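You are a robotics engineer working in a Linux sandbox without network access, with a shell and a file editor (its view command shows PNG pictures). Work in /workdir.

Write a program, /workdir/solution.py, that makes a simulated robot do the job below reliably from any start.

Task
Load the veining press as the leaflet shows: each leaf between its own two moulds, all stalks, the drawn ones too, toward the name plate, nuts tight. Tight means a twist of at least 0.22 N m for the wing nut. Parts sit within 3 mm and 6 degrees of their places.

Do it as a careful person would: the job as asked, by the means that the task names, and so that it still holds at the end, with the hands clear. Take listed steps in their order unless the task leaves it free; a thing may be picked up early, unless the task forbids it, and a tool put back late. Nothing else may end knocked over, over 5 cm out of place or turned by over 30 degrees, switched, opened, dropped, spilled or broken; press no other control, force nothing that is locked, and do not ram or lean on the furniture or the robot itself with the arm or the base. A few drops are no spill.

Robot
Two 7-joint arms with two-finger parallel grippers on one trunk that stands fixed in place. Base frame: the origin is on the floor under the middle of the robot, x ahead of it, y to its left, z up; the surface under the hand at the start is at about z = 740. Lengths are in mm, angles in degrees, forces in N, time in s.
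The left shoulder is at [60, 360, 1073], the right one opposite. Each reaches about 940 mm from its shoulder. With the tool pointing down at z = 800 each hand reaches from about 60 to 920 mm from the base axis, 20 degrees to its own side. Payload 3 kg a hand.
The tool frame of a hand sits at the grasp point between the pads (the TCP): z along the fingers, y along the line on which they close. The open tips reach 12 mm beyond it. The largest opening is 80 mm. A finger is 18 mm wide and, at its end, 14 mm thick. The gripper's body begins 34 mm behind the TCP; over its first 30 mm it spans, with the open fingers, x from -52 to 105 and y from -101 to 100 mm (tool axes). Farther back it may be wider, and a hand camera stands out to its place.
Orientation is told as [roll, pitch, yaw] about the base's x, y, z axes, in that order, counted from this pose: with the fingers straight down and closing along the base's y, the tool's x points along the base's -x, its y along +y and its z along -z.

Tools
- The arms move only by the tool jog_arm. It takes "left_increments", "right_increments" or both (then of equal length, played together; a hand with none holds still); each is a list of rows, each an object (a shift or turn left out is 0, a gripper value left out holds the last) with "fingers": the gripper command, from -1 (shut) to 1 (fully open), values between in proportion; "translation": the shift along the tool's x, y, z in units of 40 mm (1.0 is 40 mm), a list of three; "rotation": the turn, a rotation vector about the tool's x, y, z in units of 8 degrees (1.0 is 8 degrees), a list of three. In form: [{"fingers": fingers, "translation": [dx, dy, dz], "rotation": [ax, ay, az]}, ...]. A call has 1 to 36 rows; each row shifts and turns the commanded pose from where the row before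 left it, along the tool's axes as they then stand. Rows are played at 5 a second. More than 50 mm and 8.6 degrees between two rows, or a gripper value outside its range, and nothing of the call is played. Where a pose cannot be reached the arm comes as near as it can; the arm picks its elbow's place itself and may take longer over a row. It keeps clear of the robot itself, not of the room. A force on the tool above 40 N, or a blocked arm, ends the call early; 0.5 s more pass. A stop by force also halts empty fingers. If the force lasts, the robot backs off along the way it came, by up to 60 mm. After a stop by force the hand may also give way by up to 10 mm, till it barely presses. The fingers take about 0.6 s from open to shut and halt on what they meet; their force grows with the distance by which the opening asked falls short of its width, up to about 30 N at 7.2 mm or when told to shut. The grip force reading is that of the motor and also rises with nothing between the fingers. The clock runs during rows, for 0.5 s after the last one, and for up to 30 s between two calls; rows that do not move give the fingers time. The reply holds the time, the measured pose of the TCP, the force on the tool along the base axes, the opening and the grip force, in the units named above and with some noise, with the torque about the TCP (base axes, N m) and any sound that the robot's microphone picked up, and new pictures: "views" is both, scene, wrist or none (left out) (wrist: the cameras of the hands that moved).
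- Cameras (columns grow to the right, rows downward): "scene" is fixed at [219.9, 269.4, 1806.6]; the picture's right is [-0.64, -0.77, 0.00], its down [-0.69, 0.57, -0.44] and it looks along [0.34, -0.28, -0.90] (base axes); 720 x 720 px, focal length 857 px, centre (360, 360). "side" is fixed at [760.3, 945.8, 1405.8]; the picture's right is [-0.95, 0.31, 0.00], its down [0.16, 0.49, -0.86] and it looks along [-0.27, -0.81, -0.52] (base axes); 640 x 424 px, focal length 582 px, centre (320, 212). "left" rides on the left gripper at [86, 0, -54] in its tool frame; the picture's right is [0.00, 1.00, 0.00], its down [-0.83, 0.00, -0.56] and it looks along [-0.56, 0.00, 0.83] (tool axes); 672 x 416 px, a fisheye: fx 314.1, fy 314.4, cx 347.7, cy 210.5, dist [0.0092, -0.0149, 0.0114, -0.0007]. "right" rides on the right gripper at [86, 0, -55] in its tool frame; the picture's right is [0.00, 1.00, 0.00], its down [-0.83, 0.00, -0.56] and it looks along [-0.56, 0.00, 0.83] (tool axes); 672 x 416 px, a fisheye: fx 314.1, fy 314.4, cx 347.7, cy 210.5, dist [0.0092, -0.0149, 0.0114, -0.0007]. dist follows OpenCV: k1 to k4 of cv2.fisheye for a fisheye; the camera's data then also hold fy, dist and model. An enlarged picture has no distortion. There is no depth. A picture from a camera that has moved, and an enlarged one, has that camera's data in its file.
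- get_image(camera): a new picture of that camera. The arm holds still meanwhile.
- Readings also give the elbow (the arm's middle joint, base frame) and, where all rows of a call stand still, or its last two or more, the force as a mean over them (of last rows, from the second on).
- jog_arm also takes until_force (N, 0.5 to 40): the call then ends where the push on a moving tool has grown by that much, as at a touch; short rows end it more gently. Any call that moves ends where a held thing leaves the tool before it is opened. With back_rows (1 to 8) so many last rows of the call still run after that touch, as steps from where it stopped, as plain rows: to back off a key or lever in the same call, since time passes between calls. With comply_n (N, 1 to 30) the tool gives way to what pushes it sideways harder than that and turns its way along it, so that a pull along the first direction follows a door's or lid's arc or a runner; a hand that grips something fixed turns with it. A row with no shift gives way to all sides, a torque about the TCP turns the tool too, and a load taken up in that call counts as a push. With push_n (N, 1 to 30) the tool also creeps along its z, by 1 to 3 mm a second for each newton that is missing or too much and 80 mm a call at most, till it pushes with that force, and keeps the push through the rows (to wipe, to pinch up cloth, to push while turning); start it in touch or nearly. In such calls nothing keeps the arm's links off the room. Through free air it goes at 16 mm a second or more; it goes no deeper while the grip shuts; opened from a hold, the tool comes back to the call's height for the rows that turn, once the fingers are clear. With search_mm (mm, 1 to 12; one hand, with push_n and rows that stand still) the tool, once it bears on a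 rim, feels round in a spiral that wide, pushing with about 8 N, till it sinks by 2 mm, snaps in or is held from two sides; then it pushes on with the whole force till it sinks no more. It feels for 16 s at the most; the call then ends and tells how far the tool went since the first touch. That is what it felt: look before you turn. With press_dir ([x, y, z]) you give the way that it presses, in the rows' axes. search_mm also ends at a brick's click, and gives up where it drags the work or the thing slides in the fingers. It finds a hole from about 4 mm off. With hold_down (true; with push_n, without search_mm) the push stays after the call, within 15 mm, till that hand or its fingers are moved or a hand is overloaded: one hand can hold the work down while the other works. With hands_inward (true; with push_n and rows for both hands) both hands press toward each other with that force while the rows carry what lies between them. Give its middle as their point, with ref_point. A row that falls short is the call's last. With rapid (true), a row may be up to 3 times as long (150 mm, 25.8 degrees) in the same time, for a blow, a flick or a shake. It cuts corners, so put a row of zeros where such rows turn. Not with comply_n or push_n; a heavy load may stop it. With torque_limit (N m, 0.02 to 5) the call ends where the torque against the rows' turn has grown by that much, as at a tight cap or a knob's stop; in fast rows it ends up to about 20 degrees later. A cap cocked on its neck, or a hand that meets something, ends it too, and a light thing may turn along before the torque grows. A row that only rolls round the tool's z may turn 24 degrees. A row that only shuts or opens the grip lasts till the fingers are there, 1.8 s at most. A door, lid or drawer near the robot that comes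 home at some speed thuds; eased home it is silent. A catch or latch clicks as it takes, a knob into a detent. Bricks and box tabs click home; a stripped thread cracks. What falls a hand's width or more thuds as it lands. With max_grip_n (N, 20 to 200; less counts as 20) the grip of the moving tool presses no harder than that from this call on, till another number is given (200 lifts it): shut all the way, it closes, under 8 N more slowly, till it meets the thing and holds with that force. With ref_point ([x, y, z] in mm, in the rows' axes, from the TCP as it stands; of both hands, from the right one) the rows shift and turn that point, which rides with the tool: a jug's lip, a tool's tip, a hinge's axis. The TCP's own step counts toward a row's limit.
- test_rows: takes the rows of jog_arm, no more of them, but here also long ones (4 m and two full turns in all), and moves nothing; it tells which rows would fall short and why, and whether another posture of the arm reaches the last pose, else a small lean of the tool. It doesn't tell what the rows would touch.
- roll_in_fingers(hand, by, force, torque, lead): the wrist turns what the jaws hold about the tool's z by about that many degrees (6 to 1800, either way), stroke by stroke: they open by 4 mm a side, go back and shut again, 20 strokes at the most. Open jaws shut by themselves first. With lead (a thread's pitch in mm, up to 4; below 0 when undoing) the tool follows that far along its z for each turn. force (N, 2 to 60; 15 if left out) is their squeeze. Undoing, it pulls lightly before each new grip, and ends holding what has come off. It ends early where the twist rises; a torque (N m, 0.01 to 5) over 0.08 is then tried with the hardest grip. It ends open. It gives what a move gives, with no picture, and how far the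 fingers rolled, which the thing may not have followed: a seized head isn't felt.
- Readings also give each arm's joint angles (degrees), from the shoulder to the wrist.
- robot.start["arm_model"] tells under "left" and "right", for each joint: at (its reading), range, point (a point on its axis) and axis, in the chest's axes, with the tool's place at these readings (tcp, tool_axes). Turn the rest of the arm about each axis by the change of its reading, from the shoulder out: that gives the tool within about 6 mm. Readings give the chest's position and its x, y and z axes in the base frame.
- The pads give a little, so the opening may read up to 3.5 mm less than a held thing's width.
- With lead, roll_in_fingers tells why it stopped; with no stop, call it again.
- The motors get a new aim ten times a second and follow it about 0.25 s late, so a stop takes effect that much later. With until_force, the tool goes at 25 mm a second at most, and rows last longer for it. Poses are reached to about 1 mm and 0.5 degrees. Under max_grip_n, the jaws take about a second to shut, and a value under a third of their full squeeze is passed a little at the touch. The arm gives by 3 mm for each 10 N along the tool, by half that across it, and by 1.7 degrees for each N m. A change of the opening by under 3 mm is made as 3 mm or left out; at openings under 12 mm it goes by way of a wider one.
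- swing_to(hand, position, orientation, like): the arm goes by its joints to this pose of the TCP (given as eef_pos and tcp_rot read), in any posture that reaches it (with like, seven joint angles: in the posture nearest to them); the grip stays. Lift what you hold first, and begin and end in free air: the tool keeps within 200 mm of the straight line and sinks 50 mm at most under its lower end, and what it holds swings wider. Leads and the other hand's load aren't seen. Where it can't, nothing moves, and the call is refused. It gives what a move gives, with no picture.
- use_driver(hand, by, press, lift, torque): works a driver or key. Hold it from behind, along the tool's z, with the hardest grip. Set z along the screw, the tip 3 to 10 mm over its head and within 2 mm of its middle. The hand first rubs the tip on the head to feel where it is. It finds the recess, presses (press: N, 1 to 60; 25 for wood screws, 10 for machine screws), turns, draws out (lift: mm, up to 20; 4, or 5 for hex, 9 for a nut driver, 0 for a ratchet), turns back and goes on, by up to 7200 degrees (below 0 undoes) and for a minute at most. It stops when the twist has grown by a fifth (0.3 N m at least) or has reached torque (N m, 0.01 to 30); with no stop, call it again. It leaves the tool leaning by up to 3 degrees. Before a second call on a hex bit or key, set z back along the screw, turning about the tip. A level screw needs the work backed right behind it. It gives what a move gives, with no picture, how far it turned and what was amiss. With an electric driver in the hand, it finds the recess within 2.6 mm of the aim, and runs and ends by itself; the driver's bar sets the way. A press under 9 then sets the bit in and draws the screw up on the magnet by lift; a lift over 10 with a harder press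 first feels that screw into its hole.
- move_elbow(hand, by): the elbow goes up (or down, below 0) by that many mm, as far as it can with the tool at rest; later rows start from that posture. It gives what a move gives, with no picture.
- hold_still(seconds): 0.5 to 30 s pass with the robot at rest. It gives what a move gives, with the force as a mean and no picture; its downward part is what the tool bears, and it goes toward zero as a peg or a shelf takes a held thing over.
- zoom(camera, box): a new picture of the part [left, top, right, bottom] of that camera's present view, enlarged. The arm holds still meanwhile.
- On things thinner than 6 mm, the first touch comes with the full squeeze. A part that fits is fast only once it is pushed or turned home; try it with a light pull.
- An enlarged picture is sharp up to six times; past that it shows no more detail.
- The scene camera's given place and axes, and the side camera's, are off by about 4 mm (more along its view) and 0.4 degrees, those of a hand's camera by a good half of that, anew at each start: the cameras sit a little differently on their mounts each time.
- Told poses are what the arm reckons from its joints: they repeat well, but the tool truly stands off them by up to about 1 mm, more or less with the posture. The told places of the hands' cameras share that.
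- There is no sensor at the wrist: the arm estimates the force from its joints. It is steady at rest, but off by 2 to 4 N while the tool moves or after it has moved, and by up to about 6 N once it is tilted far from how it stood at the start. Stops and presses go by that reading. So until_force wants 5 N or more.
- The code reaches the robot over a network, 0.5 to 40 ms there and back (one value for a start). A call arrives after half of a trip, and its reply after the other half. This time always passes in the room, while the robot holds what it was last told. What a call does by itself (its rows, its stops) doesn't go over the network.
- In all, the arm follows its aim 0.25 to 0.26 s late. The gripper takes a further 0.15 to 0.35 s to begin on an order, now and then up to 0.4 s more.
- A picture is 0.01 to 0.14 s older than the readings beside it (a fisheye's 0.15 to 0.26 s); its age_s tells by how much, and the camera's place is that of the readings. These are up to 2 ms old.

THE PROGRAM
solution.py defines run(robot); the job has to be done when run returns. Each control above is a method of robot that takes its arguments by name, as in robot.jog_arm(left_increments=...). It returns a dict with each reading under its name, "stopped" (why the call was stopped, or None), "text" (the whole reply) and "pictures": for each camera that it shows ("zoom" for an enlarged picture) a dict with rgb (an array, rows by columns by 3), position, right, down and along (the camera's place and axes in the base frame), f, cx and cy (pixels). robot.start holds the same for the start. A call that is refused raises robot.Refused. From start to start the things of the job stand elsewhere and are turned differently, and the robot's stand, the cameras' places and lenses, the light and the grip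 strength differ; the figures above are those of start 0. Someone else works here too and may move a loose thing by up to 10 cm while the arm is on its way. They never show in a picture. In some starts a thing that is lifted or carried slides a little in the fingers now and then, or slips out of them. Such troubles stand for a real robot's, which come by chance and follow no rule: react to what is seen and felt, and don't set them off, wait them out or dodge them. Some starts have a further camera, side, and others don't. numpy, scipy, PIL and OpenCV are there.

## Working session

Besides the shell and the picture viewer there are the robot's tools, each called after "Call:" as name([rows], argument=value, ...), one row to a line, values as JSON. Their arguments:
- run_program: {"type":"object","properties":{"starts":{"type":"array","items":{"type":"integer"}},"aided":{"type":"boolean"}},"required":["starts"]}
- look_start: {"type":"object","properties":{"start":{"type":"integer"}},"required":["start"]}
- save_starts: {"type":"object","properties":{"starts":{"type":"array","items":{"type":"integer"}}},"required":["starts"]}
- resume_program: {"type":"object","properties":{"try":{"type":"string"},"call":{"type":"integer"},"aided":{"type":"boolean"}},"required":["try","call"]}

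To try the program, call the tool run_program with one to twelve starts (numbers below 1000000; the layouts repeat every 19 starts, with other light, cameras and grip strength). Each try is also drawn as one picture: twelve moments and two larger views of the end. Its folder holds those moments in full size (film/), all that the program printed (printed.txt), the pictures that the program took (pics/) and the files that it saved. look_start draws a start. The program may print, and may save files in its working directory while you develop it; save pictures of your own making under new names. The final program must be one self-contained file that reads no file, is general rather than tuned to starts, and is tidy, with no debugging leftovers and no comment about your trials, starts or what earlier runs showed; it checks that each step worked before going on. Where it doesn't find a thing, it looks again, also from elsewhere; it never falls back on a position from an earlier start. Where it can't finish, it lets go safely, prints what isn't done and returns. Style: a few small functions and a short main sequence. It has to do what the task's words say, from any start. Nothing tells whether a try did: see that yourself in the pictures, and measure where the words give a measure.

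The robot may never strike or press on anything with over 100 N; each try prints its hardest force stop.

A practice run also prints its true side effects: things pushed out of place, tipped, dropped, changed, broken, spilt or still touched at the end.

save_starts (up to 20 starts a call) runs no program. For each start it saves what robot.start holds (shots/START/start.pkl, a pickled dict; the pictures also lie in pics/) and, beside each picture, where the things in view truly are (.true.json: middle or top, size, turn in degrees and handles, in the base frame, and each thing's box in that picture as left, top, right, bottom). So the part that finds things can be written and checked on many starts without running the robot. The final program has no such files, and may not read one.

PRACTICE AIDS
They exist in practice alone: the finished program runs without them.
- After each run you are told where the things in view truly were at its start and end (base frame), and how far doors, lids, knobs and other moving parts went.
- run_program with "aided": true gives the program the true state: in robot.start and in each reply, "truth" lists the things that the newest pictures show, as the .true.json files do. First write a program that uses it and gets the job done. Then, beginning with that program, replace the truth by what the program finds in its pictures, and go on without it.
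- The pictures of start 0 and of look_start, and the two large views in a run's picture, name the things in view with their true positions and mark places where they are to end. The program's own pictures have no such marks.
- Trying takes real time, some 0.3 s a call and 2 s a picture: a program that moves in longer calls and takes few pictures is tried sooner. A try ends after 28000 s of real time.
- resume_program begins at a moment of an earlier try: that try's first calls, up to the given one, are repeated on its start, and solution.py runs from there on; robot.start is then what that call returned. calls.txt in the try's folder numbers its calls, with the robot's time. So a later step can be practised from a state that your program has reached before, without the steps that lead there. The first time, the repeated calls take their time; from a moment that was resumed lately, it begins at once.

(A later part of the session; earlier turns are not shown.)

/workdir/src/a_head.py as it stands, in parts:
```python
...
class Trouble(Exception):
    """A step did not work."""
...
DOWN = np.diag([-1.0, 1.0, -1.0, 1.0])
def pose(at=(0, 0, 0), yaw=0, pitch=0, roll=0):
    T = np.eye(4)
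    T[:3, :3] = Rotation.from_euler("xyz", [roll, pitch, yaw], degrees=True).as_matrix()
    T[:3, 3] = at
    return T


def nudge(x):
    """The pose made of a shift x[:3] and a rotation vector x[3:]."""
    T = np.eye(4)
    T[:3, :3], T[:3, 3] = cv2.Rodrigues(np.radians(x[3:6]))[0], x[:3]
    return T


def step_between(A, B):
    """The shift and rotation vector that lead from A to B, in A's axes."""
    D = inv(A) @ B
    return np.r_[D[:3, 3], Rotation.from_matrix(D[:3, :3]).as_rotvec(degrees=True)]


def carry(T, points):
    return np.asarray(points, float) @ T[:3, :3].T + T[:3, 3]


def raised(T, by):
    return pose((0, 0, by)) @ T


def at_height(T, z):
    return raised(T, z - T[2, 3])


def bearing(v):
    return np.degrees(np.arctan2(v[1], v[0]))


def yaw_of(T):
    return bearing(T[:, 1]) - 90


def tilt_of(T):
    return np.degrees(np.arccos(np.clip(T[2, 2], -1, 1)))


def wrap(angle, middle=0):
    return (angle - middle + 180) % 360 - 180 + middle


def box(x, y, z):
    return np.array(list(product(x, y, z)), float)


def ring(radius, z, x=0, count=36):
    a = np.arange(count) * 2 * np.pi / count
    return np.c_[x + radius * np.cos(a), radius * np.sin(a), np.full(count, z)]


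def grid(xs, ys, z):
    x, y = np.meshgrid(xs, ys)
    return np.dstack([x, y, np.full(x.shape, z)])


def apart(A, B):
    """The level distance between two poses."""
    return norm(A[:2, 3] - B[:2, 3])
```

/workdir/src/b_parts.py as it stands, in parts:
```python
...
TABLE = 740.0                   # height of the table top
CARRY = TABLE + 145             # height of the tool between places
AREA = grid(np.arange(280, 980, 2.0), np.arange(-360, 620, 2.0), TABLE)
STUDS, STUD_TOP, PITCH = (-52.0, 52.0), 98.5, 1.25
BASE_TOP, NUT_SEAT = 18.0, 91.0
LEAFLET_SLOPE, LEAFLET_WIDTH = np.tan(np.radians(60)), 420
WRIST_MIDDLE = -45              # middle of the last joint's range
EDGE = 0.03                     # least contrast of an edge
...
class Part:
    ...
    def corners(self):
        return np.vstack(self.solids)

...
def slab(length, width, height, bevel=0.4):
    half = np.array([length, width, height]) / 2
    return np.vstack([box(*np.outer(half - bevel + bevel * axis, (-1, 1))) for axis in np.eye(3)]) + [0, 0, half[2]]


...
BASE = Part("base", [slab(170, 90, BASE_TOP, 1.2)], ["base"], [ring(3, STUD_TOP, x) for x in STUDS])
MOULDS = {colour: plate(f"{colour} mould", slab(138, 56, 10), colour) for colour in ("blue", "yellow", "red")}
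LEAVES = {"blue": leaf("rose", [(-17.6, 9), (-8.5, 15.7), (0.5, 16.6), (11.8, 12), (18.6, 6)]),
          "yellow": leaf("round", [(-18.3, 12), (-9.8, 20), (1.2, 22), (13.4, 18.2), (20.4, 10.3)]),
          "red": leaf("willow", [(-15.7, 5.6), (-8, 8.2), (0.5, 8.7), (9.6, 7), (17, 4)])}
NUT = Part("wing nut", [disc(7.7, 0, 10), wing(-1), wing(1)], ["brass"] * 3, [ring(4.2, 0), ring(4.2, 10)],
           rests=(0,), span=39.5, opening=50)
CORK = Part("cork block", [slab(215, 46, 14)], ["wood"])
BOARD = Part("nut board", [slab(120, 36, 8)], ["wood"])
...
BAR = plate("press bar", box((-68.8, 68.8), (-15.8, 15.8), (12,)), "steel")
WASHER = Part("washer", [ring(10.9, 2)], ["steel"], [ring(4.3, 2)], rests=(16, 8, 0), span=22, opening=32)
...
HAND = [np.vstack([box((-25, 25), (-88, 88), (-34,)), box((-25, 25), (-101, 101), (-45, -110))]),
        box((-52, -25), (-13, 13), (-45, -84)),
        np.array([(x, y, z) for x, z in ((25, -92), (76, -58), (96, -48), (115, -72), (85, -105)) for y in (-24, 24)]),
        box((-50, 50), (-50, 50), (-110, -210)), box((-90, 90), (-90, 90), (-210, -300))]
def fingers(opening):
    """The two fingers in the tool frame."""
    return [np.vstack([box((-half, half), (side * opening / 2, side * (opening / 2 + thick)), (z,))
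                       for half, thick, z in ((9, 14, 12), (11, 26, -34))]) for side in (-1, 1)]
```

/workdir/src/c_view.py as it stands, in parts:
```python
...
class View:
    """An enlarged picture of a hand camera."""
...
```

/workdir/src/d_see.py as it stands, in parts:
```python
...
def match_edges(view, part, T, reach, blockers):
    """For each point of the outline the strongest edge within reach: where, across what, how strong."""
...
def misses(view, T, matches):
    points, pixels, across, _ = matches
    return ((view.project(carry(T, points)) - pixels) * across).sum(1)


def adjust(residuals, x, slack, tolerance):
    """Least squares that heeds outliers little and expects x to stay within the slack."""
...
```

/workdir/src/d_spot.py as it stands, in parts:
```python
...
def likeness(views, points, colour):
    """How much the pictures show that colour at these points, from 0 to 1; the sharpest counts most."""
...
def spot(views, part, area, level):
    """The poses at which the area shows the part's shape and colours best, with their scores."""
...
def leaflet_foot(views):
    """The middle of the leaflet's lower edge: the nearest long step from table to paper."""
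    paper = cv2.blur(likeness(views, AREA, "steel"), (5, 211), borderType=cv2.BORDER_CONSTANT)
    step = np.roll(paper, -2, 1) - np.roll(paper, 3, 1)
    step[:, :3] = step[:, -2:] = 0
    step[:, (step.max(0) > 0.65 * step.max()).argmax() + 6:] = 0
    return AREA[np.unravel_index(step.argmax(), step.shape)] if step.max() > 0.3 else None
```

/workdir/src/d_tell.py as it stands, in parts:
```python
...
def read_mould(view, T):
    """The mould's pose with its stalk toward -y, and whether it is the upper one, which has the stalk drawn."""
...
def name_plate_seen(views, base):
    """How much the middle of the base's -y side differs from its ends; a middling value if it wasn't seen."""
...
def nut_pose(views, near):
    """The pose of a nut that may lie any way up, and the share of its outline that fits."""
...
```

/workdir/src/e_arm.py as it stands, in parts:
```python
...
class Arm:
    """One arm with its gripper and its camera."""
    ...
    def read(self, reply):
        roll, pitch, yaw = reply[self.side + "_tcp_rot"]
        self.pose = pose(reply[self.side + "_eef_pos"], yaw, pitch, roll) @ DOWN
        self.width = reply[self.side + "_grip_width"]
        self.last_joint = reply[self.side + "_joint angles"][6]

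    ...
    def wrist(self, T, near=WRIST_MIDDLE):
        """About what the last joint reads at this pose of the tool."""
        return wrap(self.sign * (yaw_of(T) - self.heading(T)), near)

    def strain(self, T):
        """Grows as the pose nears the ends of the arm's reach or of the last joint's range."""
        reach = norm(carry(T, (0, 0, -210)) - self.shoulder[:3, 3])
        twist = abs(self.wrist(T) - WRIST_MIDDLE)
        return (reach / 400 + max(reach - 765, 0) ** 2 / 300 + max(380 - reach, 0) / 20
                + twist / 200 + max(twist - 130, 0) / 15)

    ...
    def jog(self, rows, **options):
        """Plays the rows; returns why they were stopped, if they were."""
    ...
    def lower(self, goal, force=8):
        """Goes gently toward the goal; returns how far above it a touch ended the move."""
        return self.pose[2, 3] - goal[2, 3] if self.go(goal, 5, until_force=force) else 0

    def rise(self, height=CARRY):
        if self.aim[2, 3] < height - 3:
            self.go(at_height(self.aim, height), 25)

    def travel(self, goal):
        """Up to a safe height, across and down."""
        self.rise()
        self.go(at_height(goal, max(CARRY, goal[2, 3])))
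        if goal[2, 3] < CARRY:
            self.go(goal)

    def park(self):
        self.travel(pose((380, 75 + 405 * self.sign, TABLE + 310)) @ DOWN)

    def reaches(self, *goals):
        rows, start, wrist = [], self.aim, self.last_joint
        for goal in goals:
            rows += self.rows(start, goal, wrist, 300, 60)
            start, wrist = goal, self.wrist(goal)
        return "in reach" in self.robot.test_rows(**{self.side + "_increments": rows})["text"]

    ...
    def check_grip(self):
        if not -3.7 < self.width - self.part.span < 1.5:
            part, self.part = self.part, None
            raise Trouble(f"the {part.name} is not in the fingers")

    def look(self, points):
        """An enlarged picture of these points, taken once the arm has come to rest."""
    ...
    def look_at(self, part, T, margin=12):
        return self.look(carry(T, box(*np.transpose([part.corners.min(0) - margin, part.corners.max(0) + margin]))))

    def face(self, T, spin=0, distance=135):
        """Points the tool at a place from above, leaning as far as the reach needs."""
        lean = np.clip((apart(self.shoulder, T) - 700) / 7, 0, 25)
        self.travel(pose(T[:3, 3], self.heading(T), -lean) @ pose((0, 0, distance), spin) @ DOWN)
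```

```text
{'stopped': None, 'text': 'right hand would fall short: row 2 (row 2: joint 7 at its end (1 is at the shoulder); short by 0.0 mm and 26.0 degrees; another posture of the arm reaches the last pose)', 'right hand would fall short': 'row 2 (row 2: joint 7 at its end (1 is at the shoulder); short by 0.0 mm and 26.0 degrees; another posture of the arm reaches the last pose)', 'truth': [{'name': 'veining press base', 'centre': [546.0, 26.0, 789.0], 'size': [170.0, 90.0, 98.0], 'yaw': 16.0, 'tilt': 0, 'foot_top_z': [740.0, 838.0]}, {'name': 'blue lower mould', 'centre': [617.0, 183.0, 745.0], 'size': [138.0, 56.0, 10.0], 'yaw': -91.0, 'tilt': 0, 'foot_top_z': [740.0, 750.0]}, {'name': 'wired rose leaf', 'centre': [703.0, -50.0, 755.0], 'size': [33.0, 84.0, 5.0], 'yaw': -94.0, 'tilt': 0, 'foot_top_z': [752.0, 757.0]}, {'name': 'blue upper mould', 'centre': [718.0, -238.0, 745.0], 'size': [138.0, 56.0, 10.0], 'yaw': -92.0, 'tilt': 0, 'foot_top_z': [740.0, 750.0]}, {'name': 'yellow lower mould', 'centre': [724.0, 222.0, 745.0], 'size': [138.0, 56.0, 10.0], 'yaw': 89.0, 'tilt': 0, 'foot_top_z': [740.0, 750.0]}, {'name': 'wired round leaf', 'centre': [713.0, 98.0, 755.0], 'size': [44.0, 84.0, 5.0], 'yaw': -94.0, 'tilt': 0, 'foot_top_z': [752.0, 757.0]}, {'name': 'yellow upper mould', 'centre': [542.0, -169.0, 745.0], 'size': [138.0, 56.0, 10.0], 'yaw': -89.0, 'tilt': 0, 'foot_top_z': [740.0, 750.0]}, {'name': 'red lower mould', 'centre': [534.0, 273.0, 745.0], 'size': [138.0, 56.0, 10.0], 'yaw': -94.0, 'tilt': 0, 'foot_top_z': [740.0, 750.0]}, {'name': 'wired willow leaf', 'centre': [708.0, 24.0, 755.0], 'size': [17.0, 84.0, 5.0], 'yaw': -94.0, 'tilt': 0, 'foot_top_z': [752.0, 757.0]}, {'name': 'red upper mould', 'centre': [639.0, -199.0, 745.0], 'size': [138.0, 56.0, 10.0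], 'yaw': -94.0, 'tilt': 0, 'foot_top_z': [740.0, 750.0]}, {'name': 'press bar', 'centre': [814.0, -20.0, 746.0], 'size': [138.0, 32.0, 12.0], 'yaw': -89.0, 'tilt': 0, 'foot_top_z': [740.0, 752.0]}, {'name': 'washer', 'centre': [798.0, 283.0, 757.0], 'size': [22.0, 22.0, 2.0], 'yaw': -95.0, 'tilt': 0, 'foot_top_z': [756.0, 758.0]}, {'name': 'washer', 'centre': [808.0, -161.0, 757.0], 'size': [22.0, 22.0, 2.0], 'yaw': -100.0, 'tilt': 0, 'foot_top_z': [756.0, 758.0]}, {'name': 'wing nut', 'centre': [793.0, 222.0, 759.0], 'size': [40.0, 16.0, 22.0], 'yaw': -95.0, 'tilt': 0, 'foot_top_z': [748.0, 770.0]}, {'name': 'wing nut', 'centre': [798.0, -221.0, 759.0], 'size': [40.0, 16.0, 22.0], 'yaw': -100.0, 'tilt': 0, 'foot_top_z': [748.0, 770.0]}, {'name': 'red rose pick', 'centre': [727.0, -477.0, 769.0], 'size': [39.0, 42.0, 41.0], 'yaw': -90.0, 'tilt': 0, 'foot_top_z': [748.0, 789.0]}], 'pictures': {}}
{'position': array([ 329.7,  584.2, 1139.4]), 'right': array([-1.e-03,  1.e+00, -3.e-04]), 'down': array([0.8269, 0.0009, 0.5623]), 'along': array([ 5.623e-01,  3.000e-04, -8.269e-01]), 'f': 156.7, 'cx': 335.8, 'cy': 335.8, 'age_s': 0.234, 'rgb': (672, 672, 3)}
{'position': array([ 329.7,  584.2, 1139.4]), 'right': array([-1.e-03,  1.e+00, -2.e-04]), 'down': array([0.8269, 0.0009, 0.5623]), 'along': array([ 5.623e-01,  3.000e-04, -8.269e-01]), 'f': 384.6, 'cx': 824.6, 'cy': 824.6, 'age_s': 0.244, 'rgb': (672, 672, 3)}
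{'position': array([ 219.9,  269.4, 1806.6]), 'right': array([-0.6351, -0.7724,  0.    ]), 'down': array([-0.6941,  0.5707, -0.4387]), 'along': array([ 0.3388, -0.2786, -0.8986]), 'f': 3085.0, 'cx': 1296.0, 'cy': 1296.0, 'age_s': 0.093, 'rgb': (720, 720, 3)}
  z 853 [596.   41.1 856.1] [0.  0.7] [-0.3, -0.1, -0.1] stopped in row 1 (right hand):
 down [533.   21.6 839.1] err [ 0.4 -0.9 26.6] [-0.3, 0.2, 15.7] F [0.8, 2.3, 1.3] T [-0.15, 0.04, 0.16] w 55.8 30.0 j7 63.8 ["stopped in row 5 (left hand): the force on the tool changed by as much as was asked; the commanded pose now lies on the row's line, a
 down [533.1  22.3 839.5] err [ 1.   0.2 57. ] [0.0, 0.0, 15.8] F [-1.8, -1.4, 2.9] T [0.2, -0.04, -0.12] w 55.5 29.7 j7 36.3 ["stopped in row 5 (right hand): the force on the tool changed by as much as was asked; the commanded pose now lies on the row's line,
 down [533.5  21.8 837.9] err [ 1.  -0.3 14.9] [0.0, 0.3, 16.1] F [-0.4, 0.5, -1.2] T [0.14, -0.26, -0.06] w 55.5 29.7 j7 29.7 ["stopped in row 6 (right hand): the force on the tool changed by as much as was asked; the commanded pose now lies on the row's line
 down [533.8  20.8 857.1] err [ 2.1 -2.2 64.6] [-0.2, 0.0, 16.3] F [-1.7, -0.5, 0.9] T [-0.01, -0.24, 0.0] w 55.8 30.4 j7 66.1 ["stopped in row 2 (left hand): the force on the tool changed by as much as was asked; the commanded pose now lies on the row's line,
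 down [559.6  30.2 852. ] err [ 0.9  0.8 79.5] [0.0, 0.2, -163.6] F [-0.1, 1.0, -0.1] T [-0.05, -0.12, 0.02] w 55.8 30.1 j7 -109.6 ["stopped in row 2 (left hand): the force on the tool changed by as much as was asked; the commanded pose now lies on the row's l
 down [559.6  30.6 839.5] err [ 0.1  0.7 66.5] [-0.1, 0.0, -164.0] F [-0.5, 1.0, 2.1] T [-0.07, -0.09, 0.08] w 55.8 30.1 j7 -107.4 ["stopped in row 5 (left hand): the force on the tool changed by as much as was asked; the commanded pose now lies on the row's l
 search 5.1 [531.5  22.1 823.1] err [ 1.   0.2 57. ] [0.1, -3.0, 15.7] F [-0.1, -2.2, 1.7] T [0.36, -0.13, -0.25] w 55.5 29.5 j7 39.2 ['the right tool went since the first touch: [-1.5, -0.3, -16.3]', 'stopped in row 3 (right hand): it sank and bears again, or
 search 5.2 [534.3  22.6 811.3] err [ 0.4 -0.9 26.6] [0.4, 0.1, 15.9] F [0.3, 0.8, 1.8] T [0.03, -0.01, 0.03] w 55.8 29.5 j7 65.4 ['the left tool went since the first touch: [1.5, 1.1, -27.9]', 'stopped in row 3 (left hand): it sank and bears again, or is held
 search 6.6 [531.7  22.  796.4] err [ 2.1 -2.2 64.6] [-1.4, -0.1, 15.7] F [0.5, 1.7, 1.7] T [-0.18, 0.07, 0.11] w 55.8 30.1 j7 68.4 ['the left tool went since the first touch: [-2.1, 1.1, -60.5]', 'stopped in row 3 (left hand): it sank and bears again, or is h
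14 {'stopped': None, 'text': 'every row is in reach', 'every row is in reach': '', 'truth': [{'name': 'veining press base', 'centre': [546.0, 26.0, 789.0], 'size': [170.0, 90.0, 98.0], 'yaw': 16.0, 'tilt': 0, 'foot_top_z': [740.0, 838.0]}, {'name': 'blue lower
14 {'stopped': None, 'text': 'right hand would fall short: row 11, 12, 13, 14 (row 11: the arm is stretched; short by 19.0 mm and 0.0 degrees; no clear posture reaches the last pose from here)', 'right hand would fall short': 'row 11, 12, 13, 14 (row 11: the a
15 {'stopped': None, 'text': 'right hand would fall short: row 15 (row 15: joint 7 at its end (1 is at the shoulder); short by 4.0 mm and 1.0 degrees; another posture of the arm reaches the last pose)', 'right hand would fall short': 'row 15 (row 15: joint 7 a
31 {'stopped': None, 'text': 'every row is in reach', 'every row is in reach': '', 'truth': [{'name': 'veining press base', 'centre': [546.0, 26.0, 789.0], 'size': [170.0, 90.0, 98.0], 'yaw': 16.0, 'tilt': 0, 'foot_top_z': [740.0, 838.0]}, {'name': 'blue lower
32 {'stopped': None, 'text': 'every row is in reach', 'every row is in reach': '', 'truth': [{'name': 'veining press base', 'centre': [546.0, 26.0, 789.0], 'size': [170.0, 90.0, 98.0], 'yaw': 16.0, 'tilt': 0, 'foot_top_z': [740.0, 838.0]}, {'name': 'blue lower
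9 {'stopped': None, 'text': 'every row is in reach', 'every row is in reach': '', 'truth': [{'name': 'veining press base', 'centre': [546.0, 26.0, 789.0], 'size': [170.0, 90.0, 98.0], 'yaw': 16.0, 'tilt': 0, 'foot_top_z': [740.0, 838.0]}, {'name': 'blue lower 
STOP stopped in row 1 (right hand): the force on the tool changed by as much as was asked; the commanded pose now lies on the row's line, as far along as the tool got
STOP stopped in row 10 (right hand): the torque grew by the amount asked; the commanded pose is now the measured one
STOP stopped in row 2 (left hand): the force on the tool changed by as much as was asked; the commanded pose now lies on the row's line, as far along as the tool got
STOP stopped in row 2 (right hand): the force on the tool changed by as much as was asked; the commanded pose now lies on the row's line, as far along as the tool got
```

```bash
cd /workdir; cat > src/f_bench.py <<'EOF'


# ---------------------------------------------------------------- the table

@lru_cache
def hand_faces(opening):
    return [ConvexHull(piece).equations for piece in fingers(opening) + HAND]


def pierce(points, pieces):
    return any((points @ faces[:, :3].T + faces[:, 3] < 0).all(1).any() for faces in pieces)


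class Bench:
    """The two arms and what they have seen of the table."""

    def __init__(self, robot):
        self.arms = [Arm(robot, side) for side in ("left", "right")]
        self.arm = self.arms[1]           # the one at work; the other is parked
        self.views, self.surveys = [], 0
        self.emptied = []                 # places cleared since the last survey
        self.press = self.foot = self.bare = None
        self.stack, self.nuts = BASE_TOP, {}
        self.setbacks = 0                 # in the present step

    def use(self, arm):
        if arm is not self.arm:
            self.arm.park()
        self.arm = arm
        return arm

    def nearest_arm(self, T):
        return self.use(min(self.arms, key=lambda arm: apart(arm.shoulder, T) - 80 * (arm is self.arm)))

    def survey(self):
        """Pictures of the whole table, each time from other places."""
        ahead, aside, height = [(0, 180, 395), (40, 110, 330), (-30, 250, 360)][self.surveys % 3]
        self.views, self.emptied = [], []
        for arm in sorted(self.arms, key=lambda arm: arm is not self.arm):
            self.use(arm).grip(80)
            y = 130 + arm.sign * aside
            for x in (600 + ahead, 370):
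                arm.travel(pose((x, y, TABLE + height)) @ DOWN)
                self.views.append(arm.look(box((x - 100, x + 340), (y - 320, y + 320), (TABLE,))))
            arm.table_colour += np.nanmedian([view.colour(AREA[::4, 20:240:4]) for view in self.views[-2:]], (0, 1, 2))
        self.bare = likeness(self.views, AREA, "table") > 0.25
        self.surveys += 1

    def behind_leaflet(self, points, margin):
        x, y, z = (points - self.foot).T
        return (abs(y) < LEAFLET_WIDTH / 2 + 25) & (x + margin > z / LEAFLET_SLOPE)

    def press_points(self):
        tops = [grid(np.linspace(-x, x, 36), np.linspace(-y, y, 20), z).reshape(-1, 3)
                for x, y, z in ((86, 46, BASE_TOP), (70, 29, self.stack))]
        studs = [ring(6, z, x, 8) for x in STUDS for z in np.arange(STUD_TOP + 2, self.stack, -5)]
        nuts = [ring(radius, z, x) for x in self.nuts for radius in (8, 15, 22) for z in (105, 116)]
        return carry(self.press, np.vstack(tops + studs + nuts))

    def clearance(self, ground=()):
        """A test of whether the hand has room at a pose; ground holds further points to keep off."""
        hard = np.vstack([self.press_points(), *ground])
        clutter = AREA[::3, ::3][~self.bare[::3, ::3]] + (0, 0, 28)

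        def clear(tool, opening):
            tips, body = carry(tool, np.vstack(fingers(opening))), carry(tool, np.vstack(HAND))
            faces = hand_faces(opening)
            return not (tips[:, 2].min() < TABLE + 0.6 or body[:, 2].min() < TABLE + 6
                        or self.behind_leaflet(tips, 1).any() or self.behind_leaflet(body, 6).any()
                        or pierce(carry(inv(tool), hard), faces)
                        or body[:, 2].min() < TABLE + 28 and pierce(carry(inv(tool), clutter), faces[2:]))
        return clear

    def free_spots(self):
        """Three roomy places on the bare table, near the press and this arm."""
        room = 2 * cv2.distanceTransform(np.pad(self.bare, 1).astype(np.uint8), cv2.DIST_L2, 5)[1:-1, 1:-1]
        to_press, to_arm = (norm(AREA[..., :2] - T[:2, 3], axis=2) for T in (self.press, self.arm.shoulder))
        merit = np.minimum(room, 130) - 0.15 * abs(to_press - 260) - 0.2 * abs(to_arm - 580)
        spots = []
        for _ in range(3):
            spots.append(AREA[np.unravel_index(merit.argmax(), merit.shape)])
            merit[norm(AREA - spots[-1], axis=2) < 70] = -np.inf
        return spots

    def candidates(self, part):
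        """Where the survey shows something like the part, the likeliest first."""
        found = sorted((found for rest in {part.rests[0], part.rests[-1]}
                        for found in spot(self.views, part, AREA, TABLE + rest)), key=lambda found: -found[0])
        places = []
        for score, T in found:
            taken = any(apart(T, other) < 25 for other in places + [at for p, at in self.emptied if p is part])
            on_press = self.stack > BASE_TOP and (abs(carry(inv(self.press), T[:3, 3])[:2]) < (90, 50)).all()
            if score > max(0.1, 0.4 * found[0][0]) and not (taken or on_press or self.behind_leaflet(T[:3, 3] * (1, 1, 0) + (0, 0, TABLE), 8)):
                places.append(T)
        return places[:4]

    def measure(self, part, guess):
        """The part's pose from a close look near the guess, and the picture; no pose if it isn't there."""
        arm = self.nearest_arm(guess)
        arm.grip(80)
        if part is NUT:
            middle, views = at_height(guess, guess[2, 3] + 12), []
            for spin in (-55, 0, 55):
                arm.face(middle, spin, 125)
                views.append(arm.look(middle[:3, 3] + box((-36, 36), (-36, 36), (-10, 10))))
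            T, share = nut_pose(views, middle[:3, 3])
            return (T if share > 0.55 else None), views[1]
        reach = abs(part.corners).max() + 30
        arm.face(guess, distance=max(135, reach + 50))
        view = arm.look_at(part, guess, 30) if reach > 100 else arm.look(guess[:3, 3] + box(*[(-reach, reach)] * 2, (0,)))
        area = guess[:3, 3] + grid(*[np.arange(-reach - 15, reach + 15)] * 2, 0)
        levels = [TABLE + rest for rest in part.rests] if guess[2, 3] < TABLE + 20 else [guess[2, 3]]
        guesses = [spot([view], part, area, level)[0][1] for level in levels]
        for slack in ((6, 6, 0.5, 0.5, 0.5, 6), (6, 6, 6, 12, 12, 6)):
            T, share = max((fit([view], part, G, slack) for G in guesses), key=lambda found: found[1])
            if share > 0.72:
                break
        return (T if share > 0.6 else None), view

    def find(self, part, accept=lambda view, T: T):
        """The measured pose of a part on the table that is accepted."""
        for guess in self.candidates(part):
            T, view = self.measure(part, guess)
            if T is not None and (T := accept(view, T)) is not None:
                return T
        raise Trouble(f"no {part.name} was found")

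    def measure_press(self, place):
        """Looks at the press from beside the tool's place on it, past what the hand holds."""
        arm = self.arm
        for _ in range(3):
            above = raised(self.press, 20)
            above[:3, :3] = place[:3, :3]
            arm.travel(min((above @ pose((-10, side, -130)) for side in (-90, 90)), key=arm.strain))
            blockers = [carry(self.press, slab(142, 60, self.stack))]
            blockers += arm.part.at(arm.pose @ arm.hold) if arm.part else []
            guess = pose((*self.press[:2, 3], TABLE), yaw_of(self.press))
            T, share = fit([arm.look_at(BASE, guess)], BASE, guess, (3, 3, 0.4, 0.05, 0.05, 3), blockers=blockers)
            if share > 0.55:
                self.press = T
                return
            arm.go(raised(arm.aim, 170))
            view = arm.look(guess[:3, 3] + box((-200, 200), (-200, 200), (0,)))
            T = spot([view], BASE, guess[:3, 3] + grid(*[np.arange(-210, 210, 2.0)] * 2, 0), TABLE)[0][1]
            self.press = min((T, T @ pose(yaw=180)), key=lambda way: abs(wrap(yaw_of(way) - yaw_of(guess))))
        raise Trouble("the press cannot be measured")


def calibrate(bench, arm):
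    """Measures the base from all round, and with it how the arm's camera sits; returns the pictures."""
    bench.use(arm)
    eyes = [bench.press @ pose((0, 0, 30), yaw, lean) @ pose((0, 0, 150)) @ DOWN
            for yaw in (0, 90, 180, 270) for lean in (-22, 15)]
    views, seen = [], []
    for eye in sorted(eyes, key=arm.wrist):
        if arm.reaches(eye):
            arm.travel(eye)
            view = arm.look_at(BASE, bench.press, 20)
            T, share = fit([view], BASE, bench.press, (20, 20, 5, 1, 1, 5), (10, 6, 3, 1.5))
            if share > 0.5:
                views.append(view)
                seen.append(T)
    if len(views) < 4:
        raise Trouble("the base cannot be measured")
    x = np.zeros(12)
    for reach in (1.5, 1, 0.8):
        found = [match_edges(view, BASE, T, reach, []) for view, T in zip(views, seen)]

        def residuals(x):
            arm.mount_error = nudge(x[:6])
            return np.concatenate([misses(v, bench.press @ nudge(x[6:]), m)[m[3] > EDGE] for v, m in zip(views, found)])

        for tolerance in (3, 1, 0.2):
            x = adjust(residuals, x, (9, 9, 9, 1, 1, 1, 20, 20, 2, 0.3, 0.3, 9), tolerance)
        arm.mount_error = nudge(x[:6])
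        seen = [bench.press @ nudge(x[6:])] * len(views)
    bench.press = pose((*seen[0][:2, 3], TABLE), yaw_of(seen[0]))
    return views


def get_ready(bench):
    """Finds the base, its name plate and the leaflet, and calibrates both hand cameras."""
    if not bench.views:
        bench.survey()
    score, bench.press = spot(bench.views, BASE, AREA, TABLE)[0]
    if score < 0.3:
        raise Trouble("the base was not found")
    views = [view for arm in sorted(bench.arms, key=lambda arm: arm is not bench.arm) for view in calibrate(bench, arm)]
    front, back = (name_plate_seen(views, bench.press @ pose(yaw=yaw)) for yaw in (0, 180))
    if abs(front - back) < 0.04:
        raise Trouble("the name plate was not found")
    bench.press = bench.press @ pose(yaw=0 if front > back else 180)
    roughly = pose(leaflet_foot(bench.views))
    arm = bench.nearest_arm(roughly)
    arm.face(roughly @ pose((-30, 0, 0)), distance=220)
    bench.foot = leaflet_foot(bench.views + [arm.look(carry(roughly, box((-40, 40), (-230, 230), (0,))))])
EOF
cat > src/g_handle.py <<'EOF'


# ---------------------------------------------------------------- picking and placing

def grips_on(part, T, board=None):
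    """The tool's poses for gripping the part at T, each with a cost."""
    leans = range(-15, 16, 5)
    if part is NUT:
        frame, yaws, leans = pose(carry(T, (0, 0, 16.5)), bearing(T[:, 0]) + 90), (0, 180), range(-55, 56, 5)
        on_pad = [(0, 2.5), (0, 5), (0, 7), (3, 6), (-3, 6), (0, 8.5), (3, 8), (-3, 8), (6, 7), (-6, 7), (7.5, 8), (-7.5, 8)]
    elif part is WASHER:
        frame, leans = pose(carry(T, (0, 0, 1)), 0 if board is None else yaw_of(board) + 90), range(-35, 36, 5)
        yaws = range(0, 360, 30) if board is None else (0, 180, -20, 20, 160, 200)
        on_pad = [(0, 9.5), (4, 9.5), (-4, 9.5), (0, 11), (0, 11.7)]
    elif part in LEAVES.values():
        frame, yaws, on_pad = T @ pose((0, -50, 0)), (-90,), [(0, 8), (0, 10), (4, 9), (-4, 9)]
    else:
        frame, yaws, on_pad = T @ pose((0, 0, 5)), (0, 180), [(-15, 9), (-10, 9), (-15, 10.5), (-18, 9)]
    return [(abs(lean) / 20 + 0.4 * rank, frame @ pose(yaw=yaw, pitch=lean) @ DOWN @ pose((-x, 0, -z)))
            for yaw in yaws for lean in leans for rank, (x, z) in enumerate(on_pad)]


def plan(bench, grips, T, goals, opening, most_lean=90):
    """The easiest arm, grip and goal for moving a thing from T, or None; after a setback it tries others."""
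    clear, random = bench.clearance(), np.random.default_rng(bench.setbacks)
    options = []
    for (cost, grip), arm in product(grips, bench.arms):
        cost += arm.strain(grip) + 0.3 * (arm is not bench.arm) + min(bench.setbacks, 2) * random.random()
        if cost < 25:
            options += [(cost + extra + arm.strain(place), arm, grip, goal, place) for extra, goal in goals
                        for place in [goal @ inv(T) @ grip] if tilt_of(place @ DOWN) < most_lean]
    failed = []
    for _, arm, grip, goal, place in sorted(options, key=lambda option: option[0]):
        if not any(arm is other and abs(tool - like).max() < 8 and abs(tool - like)[:3, :3].max() < 0.05
                   for other, like in failed for tool in (grip, place)) and clear(place, opening):
            there = [at_height(grip, CARRY), grip]
            if arm.reaches(*there, there[0], at_height(place, CARRY), place):
                return bench.use(arm), grip, goal
            failed.append((arm, place if arm.reaches(*there) else grip))
            if len(failed) > 20:
                break


def take(bench, part, T, grip):
    """Has a last look at the part, grips it and lifts it."""
    arm = bench.arm
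    arm.grip(part.opening)
    arm.travel(raised(grip, 60))
    seen, share = fit([arm.look_at(part, T)], part, T, (3, 3, 1, 1, 1, 3), (3, 1.5, 0.8))
    if share < 0.45:
        raise Trouble(f"the {part.name} has been moved")
    grip = pose(seen[:3, 3], wrap(yaw_of(seen @ inv(T)))) @ pose(-T[:3, 3]) @ grip
    arm.go(raised(grip, 20))
    if arm.lower(grip) > 4:
        raise Trouble(f"the fingers are blocked beside the {part.name}")
    arm.grip(0)
    arm.part, arm.hold = part, inv(arm.pose) @ seen
    arm.check_grip()
    bench.emptied.append((part, T))
    arm.go(raised(arm.aim, 20), 10)
    arm.rise()
    arm.check_grip()


def measure_hold(arm):
    arm.check_grip()
    held = arm.pose @ arm.hold
    view = arm.look_at(arm.part, held)
    T, share = fit([view], arm.part, held, (4, 4, 4, 6, 6, 6))
    if share < 0.5:
        raise Trouble(f"the {arm.part.name} has slipped in the fingers")
    arm.hold = inv(arm.pose) @ T


def release(arm):
    opening, arm.part = arm.part.opening, None
    arm.grip(opening)
    arm.go(raised(arm.aim, 15), 10)
    arm.rise()


def set_down(arm, goal):
    """Puts what the hand holds on the table."""
    place = goal @ inv(arm.hold)
    place = raised(place, max(0, TABLE + 0.8 - carry(place, np.vstack(fingers(arm.width)))[:, 2].min()))
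    arm.travel(raised(place, 20))
    arm.lower(place, 6)
    release(arm)


def table_places(bench, part):
    """Poses on the bare table, with costs. A nut rights itself from a small tilt, or else lies with its wings to the robot."""
    places = []
    for at, yaw, roll in product(bench.free_spots(), range(0, 360, 30), (0, -15, 15, -28, 28, -116, 116) if part is NUT else (0,)):
        T = pose(at, yaw, roll=roll)
        T = raised(T, TABLE + 1 - min(carry(T, part.corners)[:, 2].min(), TABLE if roll == 0 else np.inf))
        cost = abs(roll) / 20 if abs(roll) < 90 else 14 + 4 * T[0, 2]
        places += [(cost, T), (cost + 1, raised(T, 4))]
    return places


def pull(bench, part, T, by):
    """Draws a flat part toward the robot, with the finger tips behind it."""
    edge = T @ pose((0, abs(part.corners[:, 1]).max() + 5, part.top - 5.5), yaw=90)
    clear = bench.clearance()
    hooks = [(abs(lean - 20) / 10, edge @ pose(pitch=-lean) @ pose(yaw=spin) @ DOWN @ pose((-corner, 0, -12)))
             for lean in range(10, 36, 5) for spin, corner in ((0, 9), (180, -9))]
    choice = plan(bench, [hook for hook in hooks if clear(hook[1], 60)], T, [(0, T @ pose((0, -by - 3, 0)))], 60)
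    if not choice:
        raise Trouble(f"the {part.name} is out of reach")
    arm, hook, goal = choice
    arm.grip(60)
    arm.travel(raised(hook, 20))
    if arm.lower(hook) > 2:
        raise Trouble(f"the fingers are blocked behind the {part.name}")
    arm.lower(goal @ inv(T) @ arm.aim, 20)
    arm.go(pose(3 * T[:3, 1] + (0, 0, 12)) @ arm.aim, 10)
    arm.rise()


def away_from_robot(T):
    return T if T[0, 1] > 0 else T @ pose(yaw=180)


def make_room(bench, part, T):
    """Draws a plate off the leaflet until the hand fits over it, and first the cork block where that is in the way."""
    T, clear = away_from_robot(T), bench.clearance()
    for by in range(4, 100, 2):
        drawn = T @ pose((0, -by, 0))
        if any(clear(grip, part.opening) for _, grip in grips_on(part, drawn @ pose((0, 4, 0)))[::4]):
            break
    needed = carry(drawn, np.vstack([box((-69, 69), (-part.span / 2 - 3,), (0,)), box((-25, 25), (-part.span / 2 - 21,), (0,))]))
    if part is BAR:
        bench.survey()
        cork = away_from_robot(bench.find(CORK))
        x, y, _ = carry(inv(cork), needed).T
        overlap = 23 - y[(abs(x) < 112) & (y > -40)].min(initial=23)
        if overlap > 0:
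            pull(bench, CORK, cork, min(overlap + 1, 40))
    pull(bench, part, T, by)
    return drawn


def board_under(bench, T):
    """The pose of the nut board that a thing lies on or against, its x axis toward the thing; or None."""
    for guess in bench.candidates(BOARD):
        if (abs(carry(inv(guess), T[:3, 3])[:2]) < (75, 40)).all():
            board, _ = fit([bench.arm.look_at(BOARD, guess)], BOARD, guess, (6, 6, 0.3, 0.1, 0.1, 6))
            return board if carry(inv(board), T[:3, 3])[0] > 0 else board @ pose(yaw=180)


def fetch(bench, part, T, seats, most_lean):
    """Lifts the part at T in a grip that suits one of its seats on the press; returns that seat."""
    for _ in range(5):
        board = board_under(bench, T) if part in (WASHER, NUT) else None
        ground = [] if board is None else [carry(board, grid(np.linspace(-60, 60, 81), np.linspace(-18, 18, 25), 8.5).reshape(-1, 3)),
                                           carry(board, np.vstack([ring(3.5, z, 25, 12) for z in (11, 14, 17)]))]
        clear = bench.clearance(ground)
        grips = [(cost, grip) for cost, grip in grips_on(part, T, board)
                 if clear(grip, part.opening) and clear(grip, part.span)]
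        if not grips and part.span > 30 and part is not NUT:
            guess = make_room(bench, part, T)
        elif choice := plan(bench, grips, T, [(0, bench.press @ seat) for seat in seats], part.opening, most_lean):
            take(bench, part, T, choice[1])
            return inv(bench.press) @ choice[2]
        elif choice := plan(bench, grips, T, table_places(bench, part), part.opening):
            arm, grip, guess = choice
            take(bench, part, T, grip)
            measure_hold(arm)
            set_down(arm, guess)
            guess = at_height(guess, TABLE)
        else:
            raise Trouble(f"the {part.name} is out of reach")
        moved, view = bench.measure(part, guess)
        if moved is None:
            raise Trouble(f"the {part.name} is not where it was put")
        T = read_mould(view, moved)[0] if part in MOULDS.values() else moved
    raise Trouble(f"no grip was found for the {part.name}")


def line_up(bench, seat):
    """Measures the press and the held part; returns the tool's pose that puts the part on the seat."""
    arm = bench.arm
    bench.measure_press(bench.press @ seat @ inv(arm.hold))
    measure_hold(arm)
    return bench.press @ seat @ inv(arm.hold)


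def slide_on(bench, place):
    """Lowers the held part over the studs, feeling round a little where it catches."""
    arm = bench.arm
    entry = bench.press[2, 3] + STUD_TOP - (place @ arm.hold)[2, 3]
    stops = [height for height in (entry - 7, entry - 20) if height > 4] + [0]
    arm.travel(raised(place, entry + 14))
    arm.go(raised(place, entry + 4), 5)
    arm.go(raised(place, entry + 3), 5)
    for shift in np.vstack([(0, 0, 0), ring(0.7, 0, count=6), ring(1.5, 0, count=8)]):
        aim = pose(shift) @ place
        if shift.any():
            arm.go(at_height(aim, arm.pose[2, 3] + 3), 5)
        while stops and arm.lower(raised(aim, stops[0])) < 1.5:
            stops.pop(0)
        if not stops:
            return arm.check_grip()
    raise Trouble(f"the {arm.part.name} does not go onto the studs")


def let_go(bench):
    """Puts down whatever the hand still holds and raises the hand."""
    arm = bench.arm
    try:
        arm.jog([{}] * 3)
        if arm.part:
            arm.check_grip()
            arm.rise()
            held = arm.pose @ arm.hold
            lowest = min(carry(held, arm.part.corners)[:, 2].min(), held[2, 3])
            set_down(arm, pose(bench.free_spots()[0] + (0, 0, 1) - (*held[:2, 3], lowest)) @ held)
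    except Trouble:
        arm.part = None
    arm.grip(arm.width + 12)
    arm.rise()
EOF
cat > src/h_steps.py <<'EOF'


# ---------------------------------------------------------------- the steps

def lies_on(bench, part, seat, slack):
    """The part's pose if a look shows it about on that seat, or None."""
    arm, goal = bench.arm, bench.press @ seat
    arm.grip(80)
    arm.travel(min((pose(goal[:3, 3], yaw_of(goal) + yaw) @ pose((0, 0, 115)) @ DOWN for yaw in (90, 270)), key=arm.strain))
    T, share = fit([arm.look_at(part, goal)], part, goal, slack, (3, 1.5, 0.8))
    return T if share > 0.5 else None


def seated(bench, part, seat):
    T = lies_on(bench, part, seat, (2, 2, 2, 2, 2, 3))
    off = np.inf if T is None else step_between(bench.press @ seat, T)
    return (abs(off) < (2, 2, 2.5, 4, 4, 4)).all()


def stack_plate(bench, part, upper=False):
    """Puts a mould or the bar over the studs."""
    def wanted(view, T):
        if part is BAR:
            return T
        T, is_upper = read_mould(view, T)
        return T if is_upper == upper else None

    seat = pose((0, 0, bench.stack))
    if not (bench.setbacks and seated(bench, part, seat)):
        seats = [seat, seat @ pose(yaw=180)] if part is BAR else [seat]
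        slide_on(bench, line_up(bench, fetch(bench, part, bench.find(part, wanted), seats, 16)))
        release(bench.arm)
        if not seated(bench, part, seat):
            raise Trouble(f"the {part.name} is not seated")
    bench.stack += part.top


def lay_leaf(bench, part):
    """Lays a leaf in the hollow of the top mould."""
    seat = pose((0, 0, bench.stack - 2))
    T = bench.measure(part, bench.press @ seat)[0] if bench.setbacks else None
    if T is None or not seated(bench, part, seat):
        fetch(bench, part, bench.find(part) if T is None else T, [raised(seat, 1)], 16)
        place = line_up(bench, raised(seat, 1))
        bench.arm.travel(raised(place, 12))
        bench.arm.lower(place, 6)
        release(bench.arm)
        if not seated(bench, part, seat):
            raise Trouble(f"the {part.name} does not lie in its hollow")


def put_washer(bench, stud):
    """Puts a washer over a stud, as far down as the fingers allow."""
    seat = pose((stud, 0, bench.stack))
    if not (bench.setbacks and seated(bench, WASHER, seat)):
        seats = [pose((stud, 0, STUD_TOP - 3.3), yaw) for yaw in range(0, 360, 30)]
        place = line_up(bench, fetch(bench, WASHER, bench.find(WASHER), seats, 36))
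        room = carry(place, np.vstack(fingers(WASHER.span)))[:, 2].min() - (bench.press @ seat)[2, 3]
        slide_on(bench, raised(place, 1 - room))
        release(bench.arm)
        if not seated(bench, WASHER, seat):
            raise Trouble("the washer is not on its stud")


def screwed(nut, angle):
    """The nut's pose after turning down by that angle."""
    return at_height(nut @ pose(yaw=-angle), max(nut[2, 3] - PITCH * angle / 360, TABLE + NUT_SEAT))


def start_nut(bench, stud):
    """Sets a nut on a stud and gives it a first long turn, pressing lightly; returns its pose."""
    seats = [pose((stud, 0, STUD_TOP - 2.5), yaw) for yaw in range(0, 360, 90)]
    seat = fetch(bench, NUT, bench.find(NUT), seats, 4)
    arm = bench.arm
    seat = seat @ pose(yaw=135 - arm.sign * (arm.wrist(bench.press @ seat @ inv(arm.hold)) - WRIST_MIDDLE))
    slide_on(bench, line_up(bench, seat))
    nut, hold, arm.part = bench.press @ seat, arm.hold, None
    for angle in (0, 90, 90, 90):
        nut = screwed(nut, angle)
        arm.go(raised(nut, -1.5) @ inv(hold), torque_limit=0.6)
    return nut


def nut_on(bench, stud):
    """The pose of the nut that stands on this stud, or None."""
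    top = bench.press @ pose((stud, 0, NUT_SEAT))
    T, _ = bench.measure(NUT, top)
    return None if T is None or apart(T, top) > 3 or tilt_of(T) > 8 else pose(T[:3, 3], yaw_of(T))


def run_down(arm, nut):
    """Turns the nut by the flats of its wings until they pry the fingers apart, which takes over 0.5 N m."""
    for _ in range(18):
        holds = [pose((0, 0, 23.5), yaw) @ DOWN for yaw in (0, 180)]
        hold = min(holds, key=lambda hold: abs(arm.sign * (arm.wrist(nut @ hold) - WRIST_MIDDLE) - 60))
        stroke = arm.sign * (arm.wrist(nut @ hold) - WRIST_MIDDLE) + 90
        arm.grip(54)
        if arm.pose[2, 3] > nut[2, 3] + 30:
            arm.travel(nut @ hold)
        else:
            arm.go(nut @ hold)
        arm.grip(0)
        if not 2 < arm.width < 7:
            raise Trouble("the fingers miss the wings of the nut")
        count = 1 if nut[2, 3] > TABLE + NUT_SEAT + 2.2 else int(stroke / 18) + 1
        for _ in range(count):
            nut = screwed(nut, stroke / count)
            if arm.go(nut @ hold, torque_limit=0.8) or arm.width > 5.3:
                arm.grip(54)
                return arm.rise()
    raise Trouble("the nut does not get tight")


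def fasten_nut(bench, stud):
    """Screws a nut onto the stud, unless one is there, and tightens it."""
    nut = nut_on(bench, stud) if stud in bench.nuts else None
    if nut is None:
        bench.nuts.pop(stud, None)
        nut = start_nut(bench, stud)
    elif nut[2, 3] > TABLE + NUT_SEAT + 1.7 and not bench.setbacks:
        raise Trouble("the nut is not down on its washer")
    bench.nuts[stud] = True
    run_down(bench.arm, nut)


def insist(bench, step, *details):
    """Does a step; after a setback it frees the hand, looks the table over again and starts the step anew."""
    for bench.setbacks in range(6):
        try:
            return step(bench, *details)
        except Trouble as trouble:
            print(f"Setback: {trouble}")
            let_go(bench)
            bench.survey()
    raise Trouble("too many setbacks")


def run(robot):
    steps = [("measuring the press", get_ready)]
    for colour, mould in MOULDS.items():
        steps += [(f"lower {mould.name}", stack_plate, mould), (LEAVES[colour].name, lay_leaf, LEAVES[colour]),
                  (f"upper {mould.name}", stack_plate, mould, True)]
    steps += [(BAR.name, stack_plate, BAR), ("looking for the small parts", Bench.survey)]
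    steps += [(WASHER.name, put_washer, stud) for stud in STUDS]
    steps += [(name, fasten_nut, stud) for name in (NUT.name, "last check of a nut") for stud in STUDS]
    bench = Bench(robot)
    try:
        bench.use(bench.arms[0])
        while steps:
            insist(bench, *steps[0][1:])
            steps.pop(0)
        bench.arm.park()
    except (Trouble, robot.Refused) as trouble:
        print(f"Stopped: {trouble}. Not done: {', '.join(step[0] for step in steps)}")
EOF
python - <<'EOF'
s=open('/workdir/src/d_spot.py').read()
s=s.replace('''    return AREA[np.unravel_index(step.argmax(), step.shape)] if step.max() > 0.3 else None
''','''    if step.max() < 0.25:
        raise Trouble("the leaflet was not found")
    return AREA[np.unravel_index(step.argmax(), step.shape)]
''')
open('/workdir/src/d_spot.py','w').write(s)
EOF
cat > dev/trace.py <<'EOF'


#TRACE
import pickle, time, traceback, os
np.set_printoptions(precision=1, suppress=True, linewidth=200)
LOG=[]; ST=dict(t=0,n=0,truth={},bench=None,dump=[])
_vinit=View.__init__
def _init(self,arm,pic):
    _vinit(self,arm,pic); p=dict(pic); p['rgb']=cv2.imencode('.jpg',pic['rgb'],[1,97])[1]; self.n=len(LOG)
    self.rec=dict(pic=p,side=arm.side,pose=arm.pose,width=arm.width,mount=arm.mount_error,table=arm.table_colour,fits=[],arm=None); LOG.append(self.rec)
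View.__init__=_init
def say(*a): print(f"[{ST['n']} {ST['t']:.0f}s]",*a)
def ps(T): return None if T is None else f"{T[:3,3]} y{yaw_of(T):.1f} t{min(tilt_of(T),999):.1f}"
_fit=fit
def fit(views,part,guess,slack,reaches=(5,3,1.5,.8),blockers=()):
    T,q=_fit(views,part,guess,slack,reaches,blockers)
    for v in views: v.rec['fits'].append((part.name,T,q,guess,list(blockers))); v.rec['mount']=v.arm.mount_error
    if len(views)==1 and not ST.get('quiet'): say('  fit',part.name,'v%d'%views[0].n,'q%.2f'%q,ps(T),'d',step_between(guess,T))
    return T,q
def wrapf(name,show,quiet=False,owner=None):
    f=getattr(owner,name) if owner else globals()[name]
    def g(*a,**k):
        if quiet: ST['quiet']=True
        try: r=f(*a,**k)
        finally:
            if quiet: ST['quiet']=False
        s=show(r,*a,**k)
        if s: say(name,s)
        return r
    setattr(owner,name,g) if owner else globals().__setitem__(name,g)
wrapf('calibrate',lambda r,b,arm:f"{arm.side} {len(r)} {np.round(step_between(np.eye(4),arm.mount_error),2).tolist()} {ps(b.press)}",True)
wrapf('get_ready',lambda r,b:f"press {ps(b.press)} foot {b.foot}")
wrapf('name_plate_seen',lambda r,*a:f"{r:.2f}")
wrapf('nut_pose',lambda r,v,n:f"v{v[0].n} q{r[1]:.2f} {ps(r[0])}")
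wrapf('read_mould',lambda r,*a:f"upper {r[1]} {ps(r[0])}")
wrapf('plan',lambda r,b,g,T,goals,*a:f"{len(g)} grips: "+(f"{r[0].side} grip {ps(r[1]@DOWN)} w{r[0].wrist(r[1]):.0f} goal {ps(r[2])} w{r[0].wrist(r[2]@inv(T)@r[1]):.0f} lean {tilt_of(r[2]@inv(T)@r[1]@DOWN):.0f}" if r else 'none'))
wrapf('take',lambda r,b,p,*a:f"{p.name} w {b.arm.width}")
wrapf('lower',lambda r,arm,goal,*a:f"touch {r:.1f} at {arm.pose[:3,3]}" if r else None,owner=Arm)
wrapf('candidates',lambda r,b,p:f"{p.name} {[T[:2,3].astype(int).tolist() for T in r]}",owner=Bench)
wrapf('jog',lambda r,arm,*a,**k:r[:150] if r and 'as much as was asked' not in r else None,owner=Arm)
wrapf('run_down',lambda r,arm,n:f"from {ps(n)} strokes {ST['dump']}"+str(ST['dump'].clear() or ''))
_go=Arm.go
def go(self,goal,step=40,**k):
    r=_go(self,goal,step,**k)
    if 'torque_limit' in k: ST['dump'].append(self.width)
    m=step_between(goal,self.pose)
    if not r and (norm(m[:3])>3.5 or norm(m[3:])>2): say('  short',self.side,m,ps(goal@DOWN))
    return r
Arm.go=go
_insist=insist
def insist(bench,step,*d):
    say('=====',step.__name__,*[getattr(x,'name',x) for x in d]); ST['bench']=bench; checkpoint(bench)
    return _insist(bench,step,*d)
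def checkpoint(b): pass
class Proxy:
    def __init__(s,r): s.r=r
    def __getattr__(s,n):
        f=getattr(s.r,n)
        if n in('start','Refused'): return f
        def g(**k):
            d=f(**k); ST['n']+=1; ST['t']=d.get('time',ST['t'])
            if 'sound' in d['text'] or 'heard' in d['text']: say('SOUND',[l for l in d['text'].split('\n') if 'sound' in l or 'heard' in l])
            return d
        return g
_run=run
def run(robot):
    t0=time.time()
    try: _run(Proxy(robot))
    except Exception: traceback.print_exc(file=__import__('sys').stdout)
    pickle.dump(dict(views=LOG),open('views.pkl','wb'))
    print('\n'*3+'.'*10,'END real %.0f s'%(time.time()-t0))
EOF
cat > build.sh <<'EOF'
#!/bin/bash
cd /workdir
cat src/a_head.py src/b_parts.py src/c_view.py src/d_spot.py src/d_see.py src/d_tell.py src/e_arm.py src/f_bench.py src/g_handle.py src/h_steps.py > solution.py
[ "$1" = final ] || cat dev/trace.py >> solution.py
python -c "import solution" && wc -l solution.py
EOF
chmod +x build.sh; ./build.sh; grep -rhi "sound\|heard\|thud" runs/0*/printed.txt | cut -c1-200 | head -3
```

```text
1174 solution.py
```

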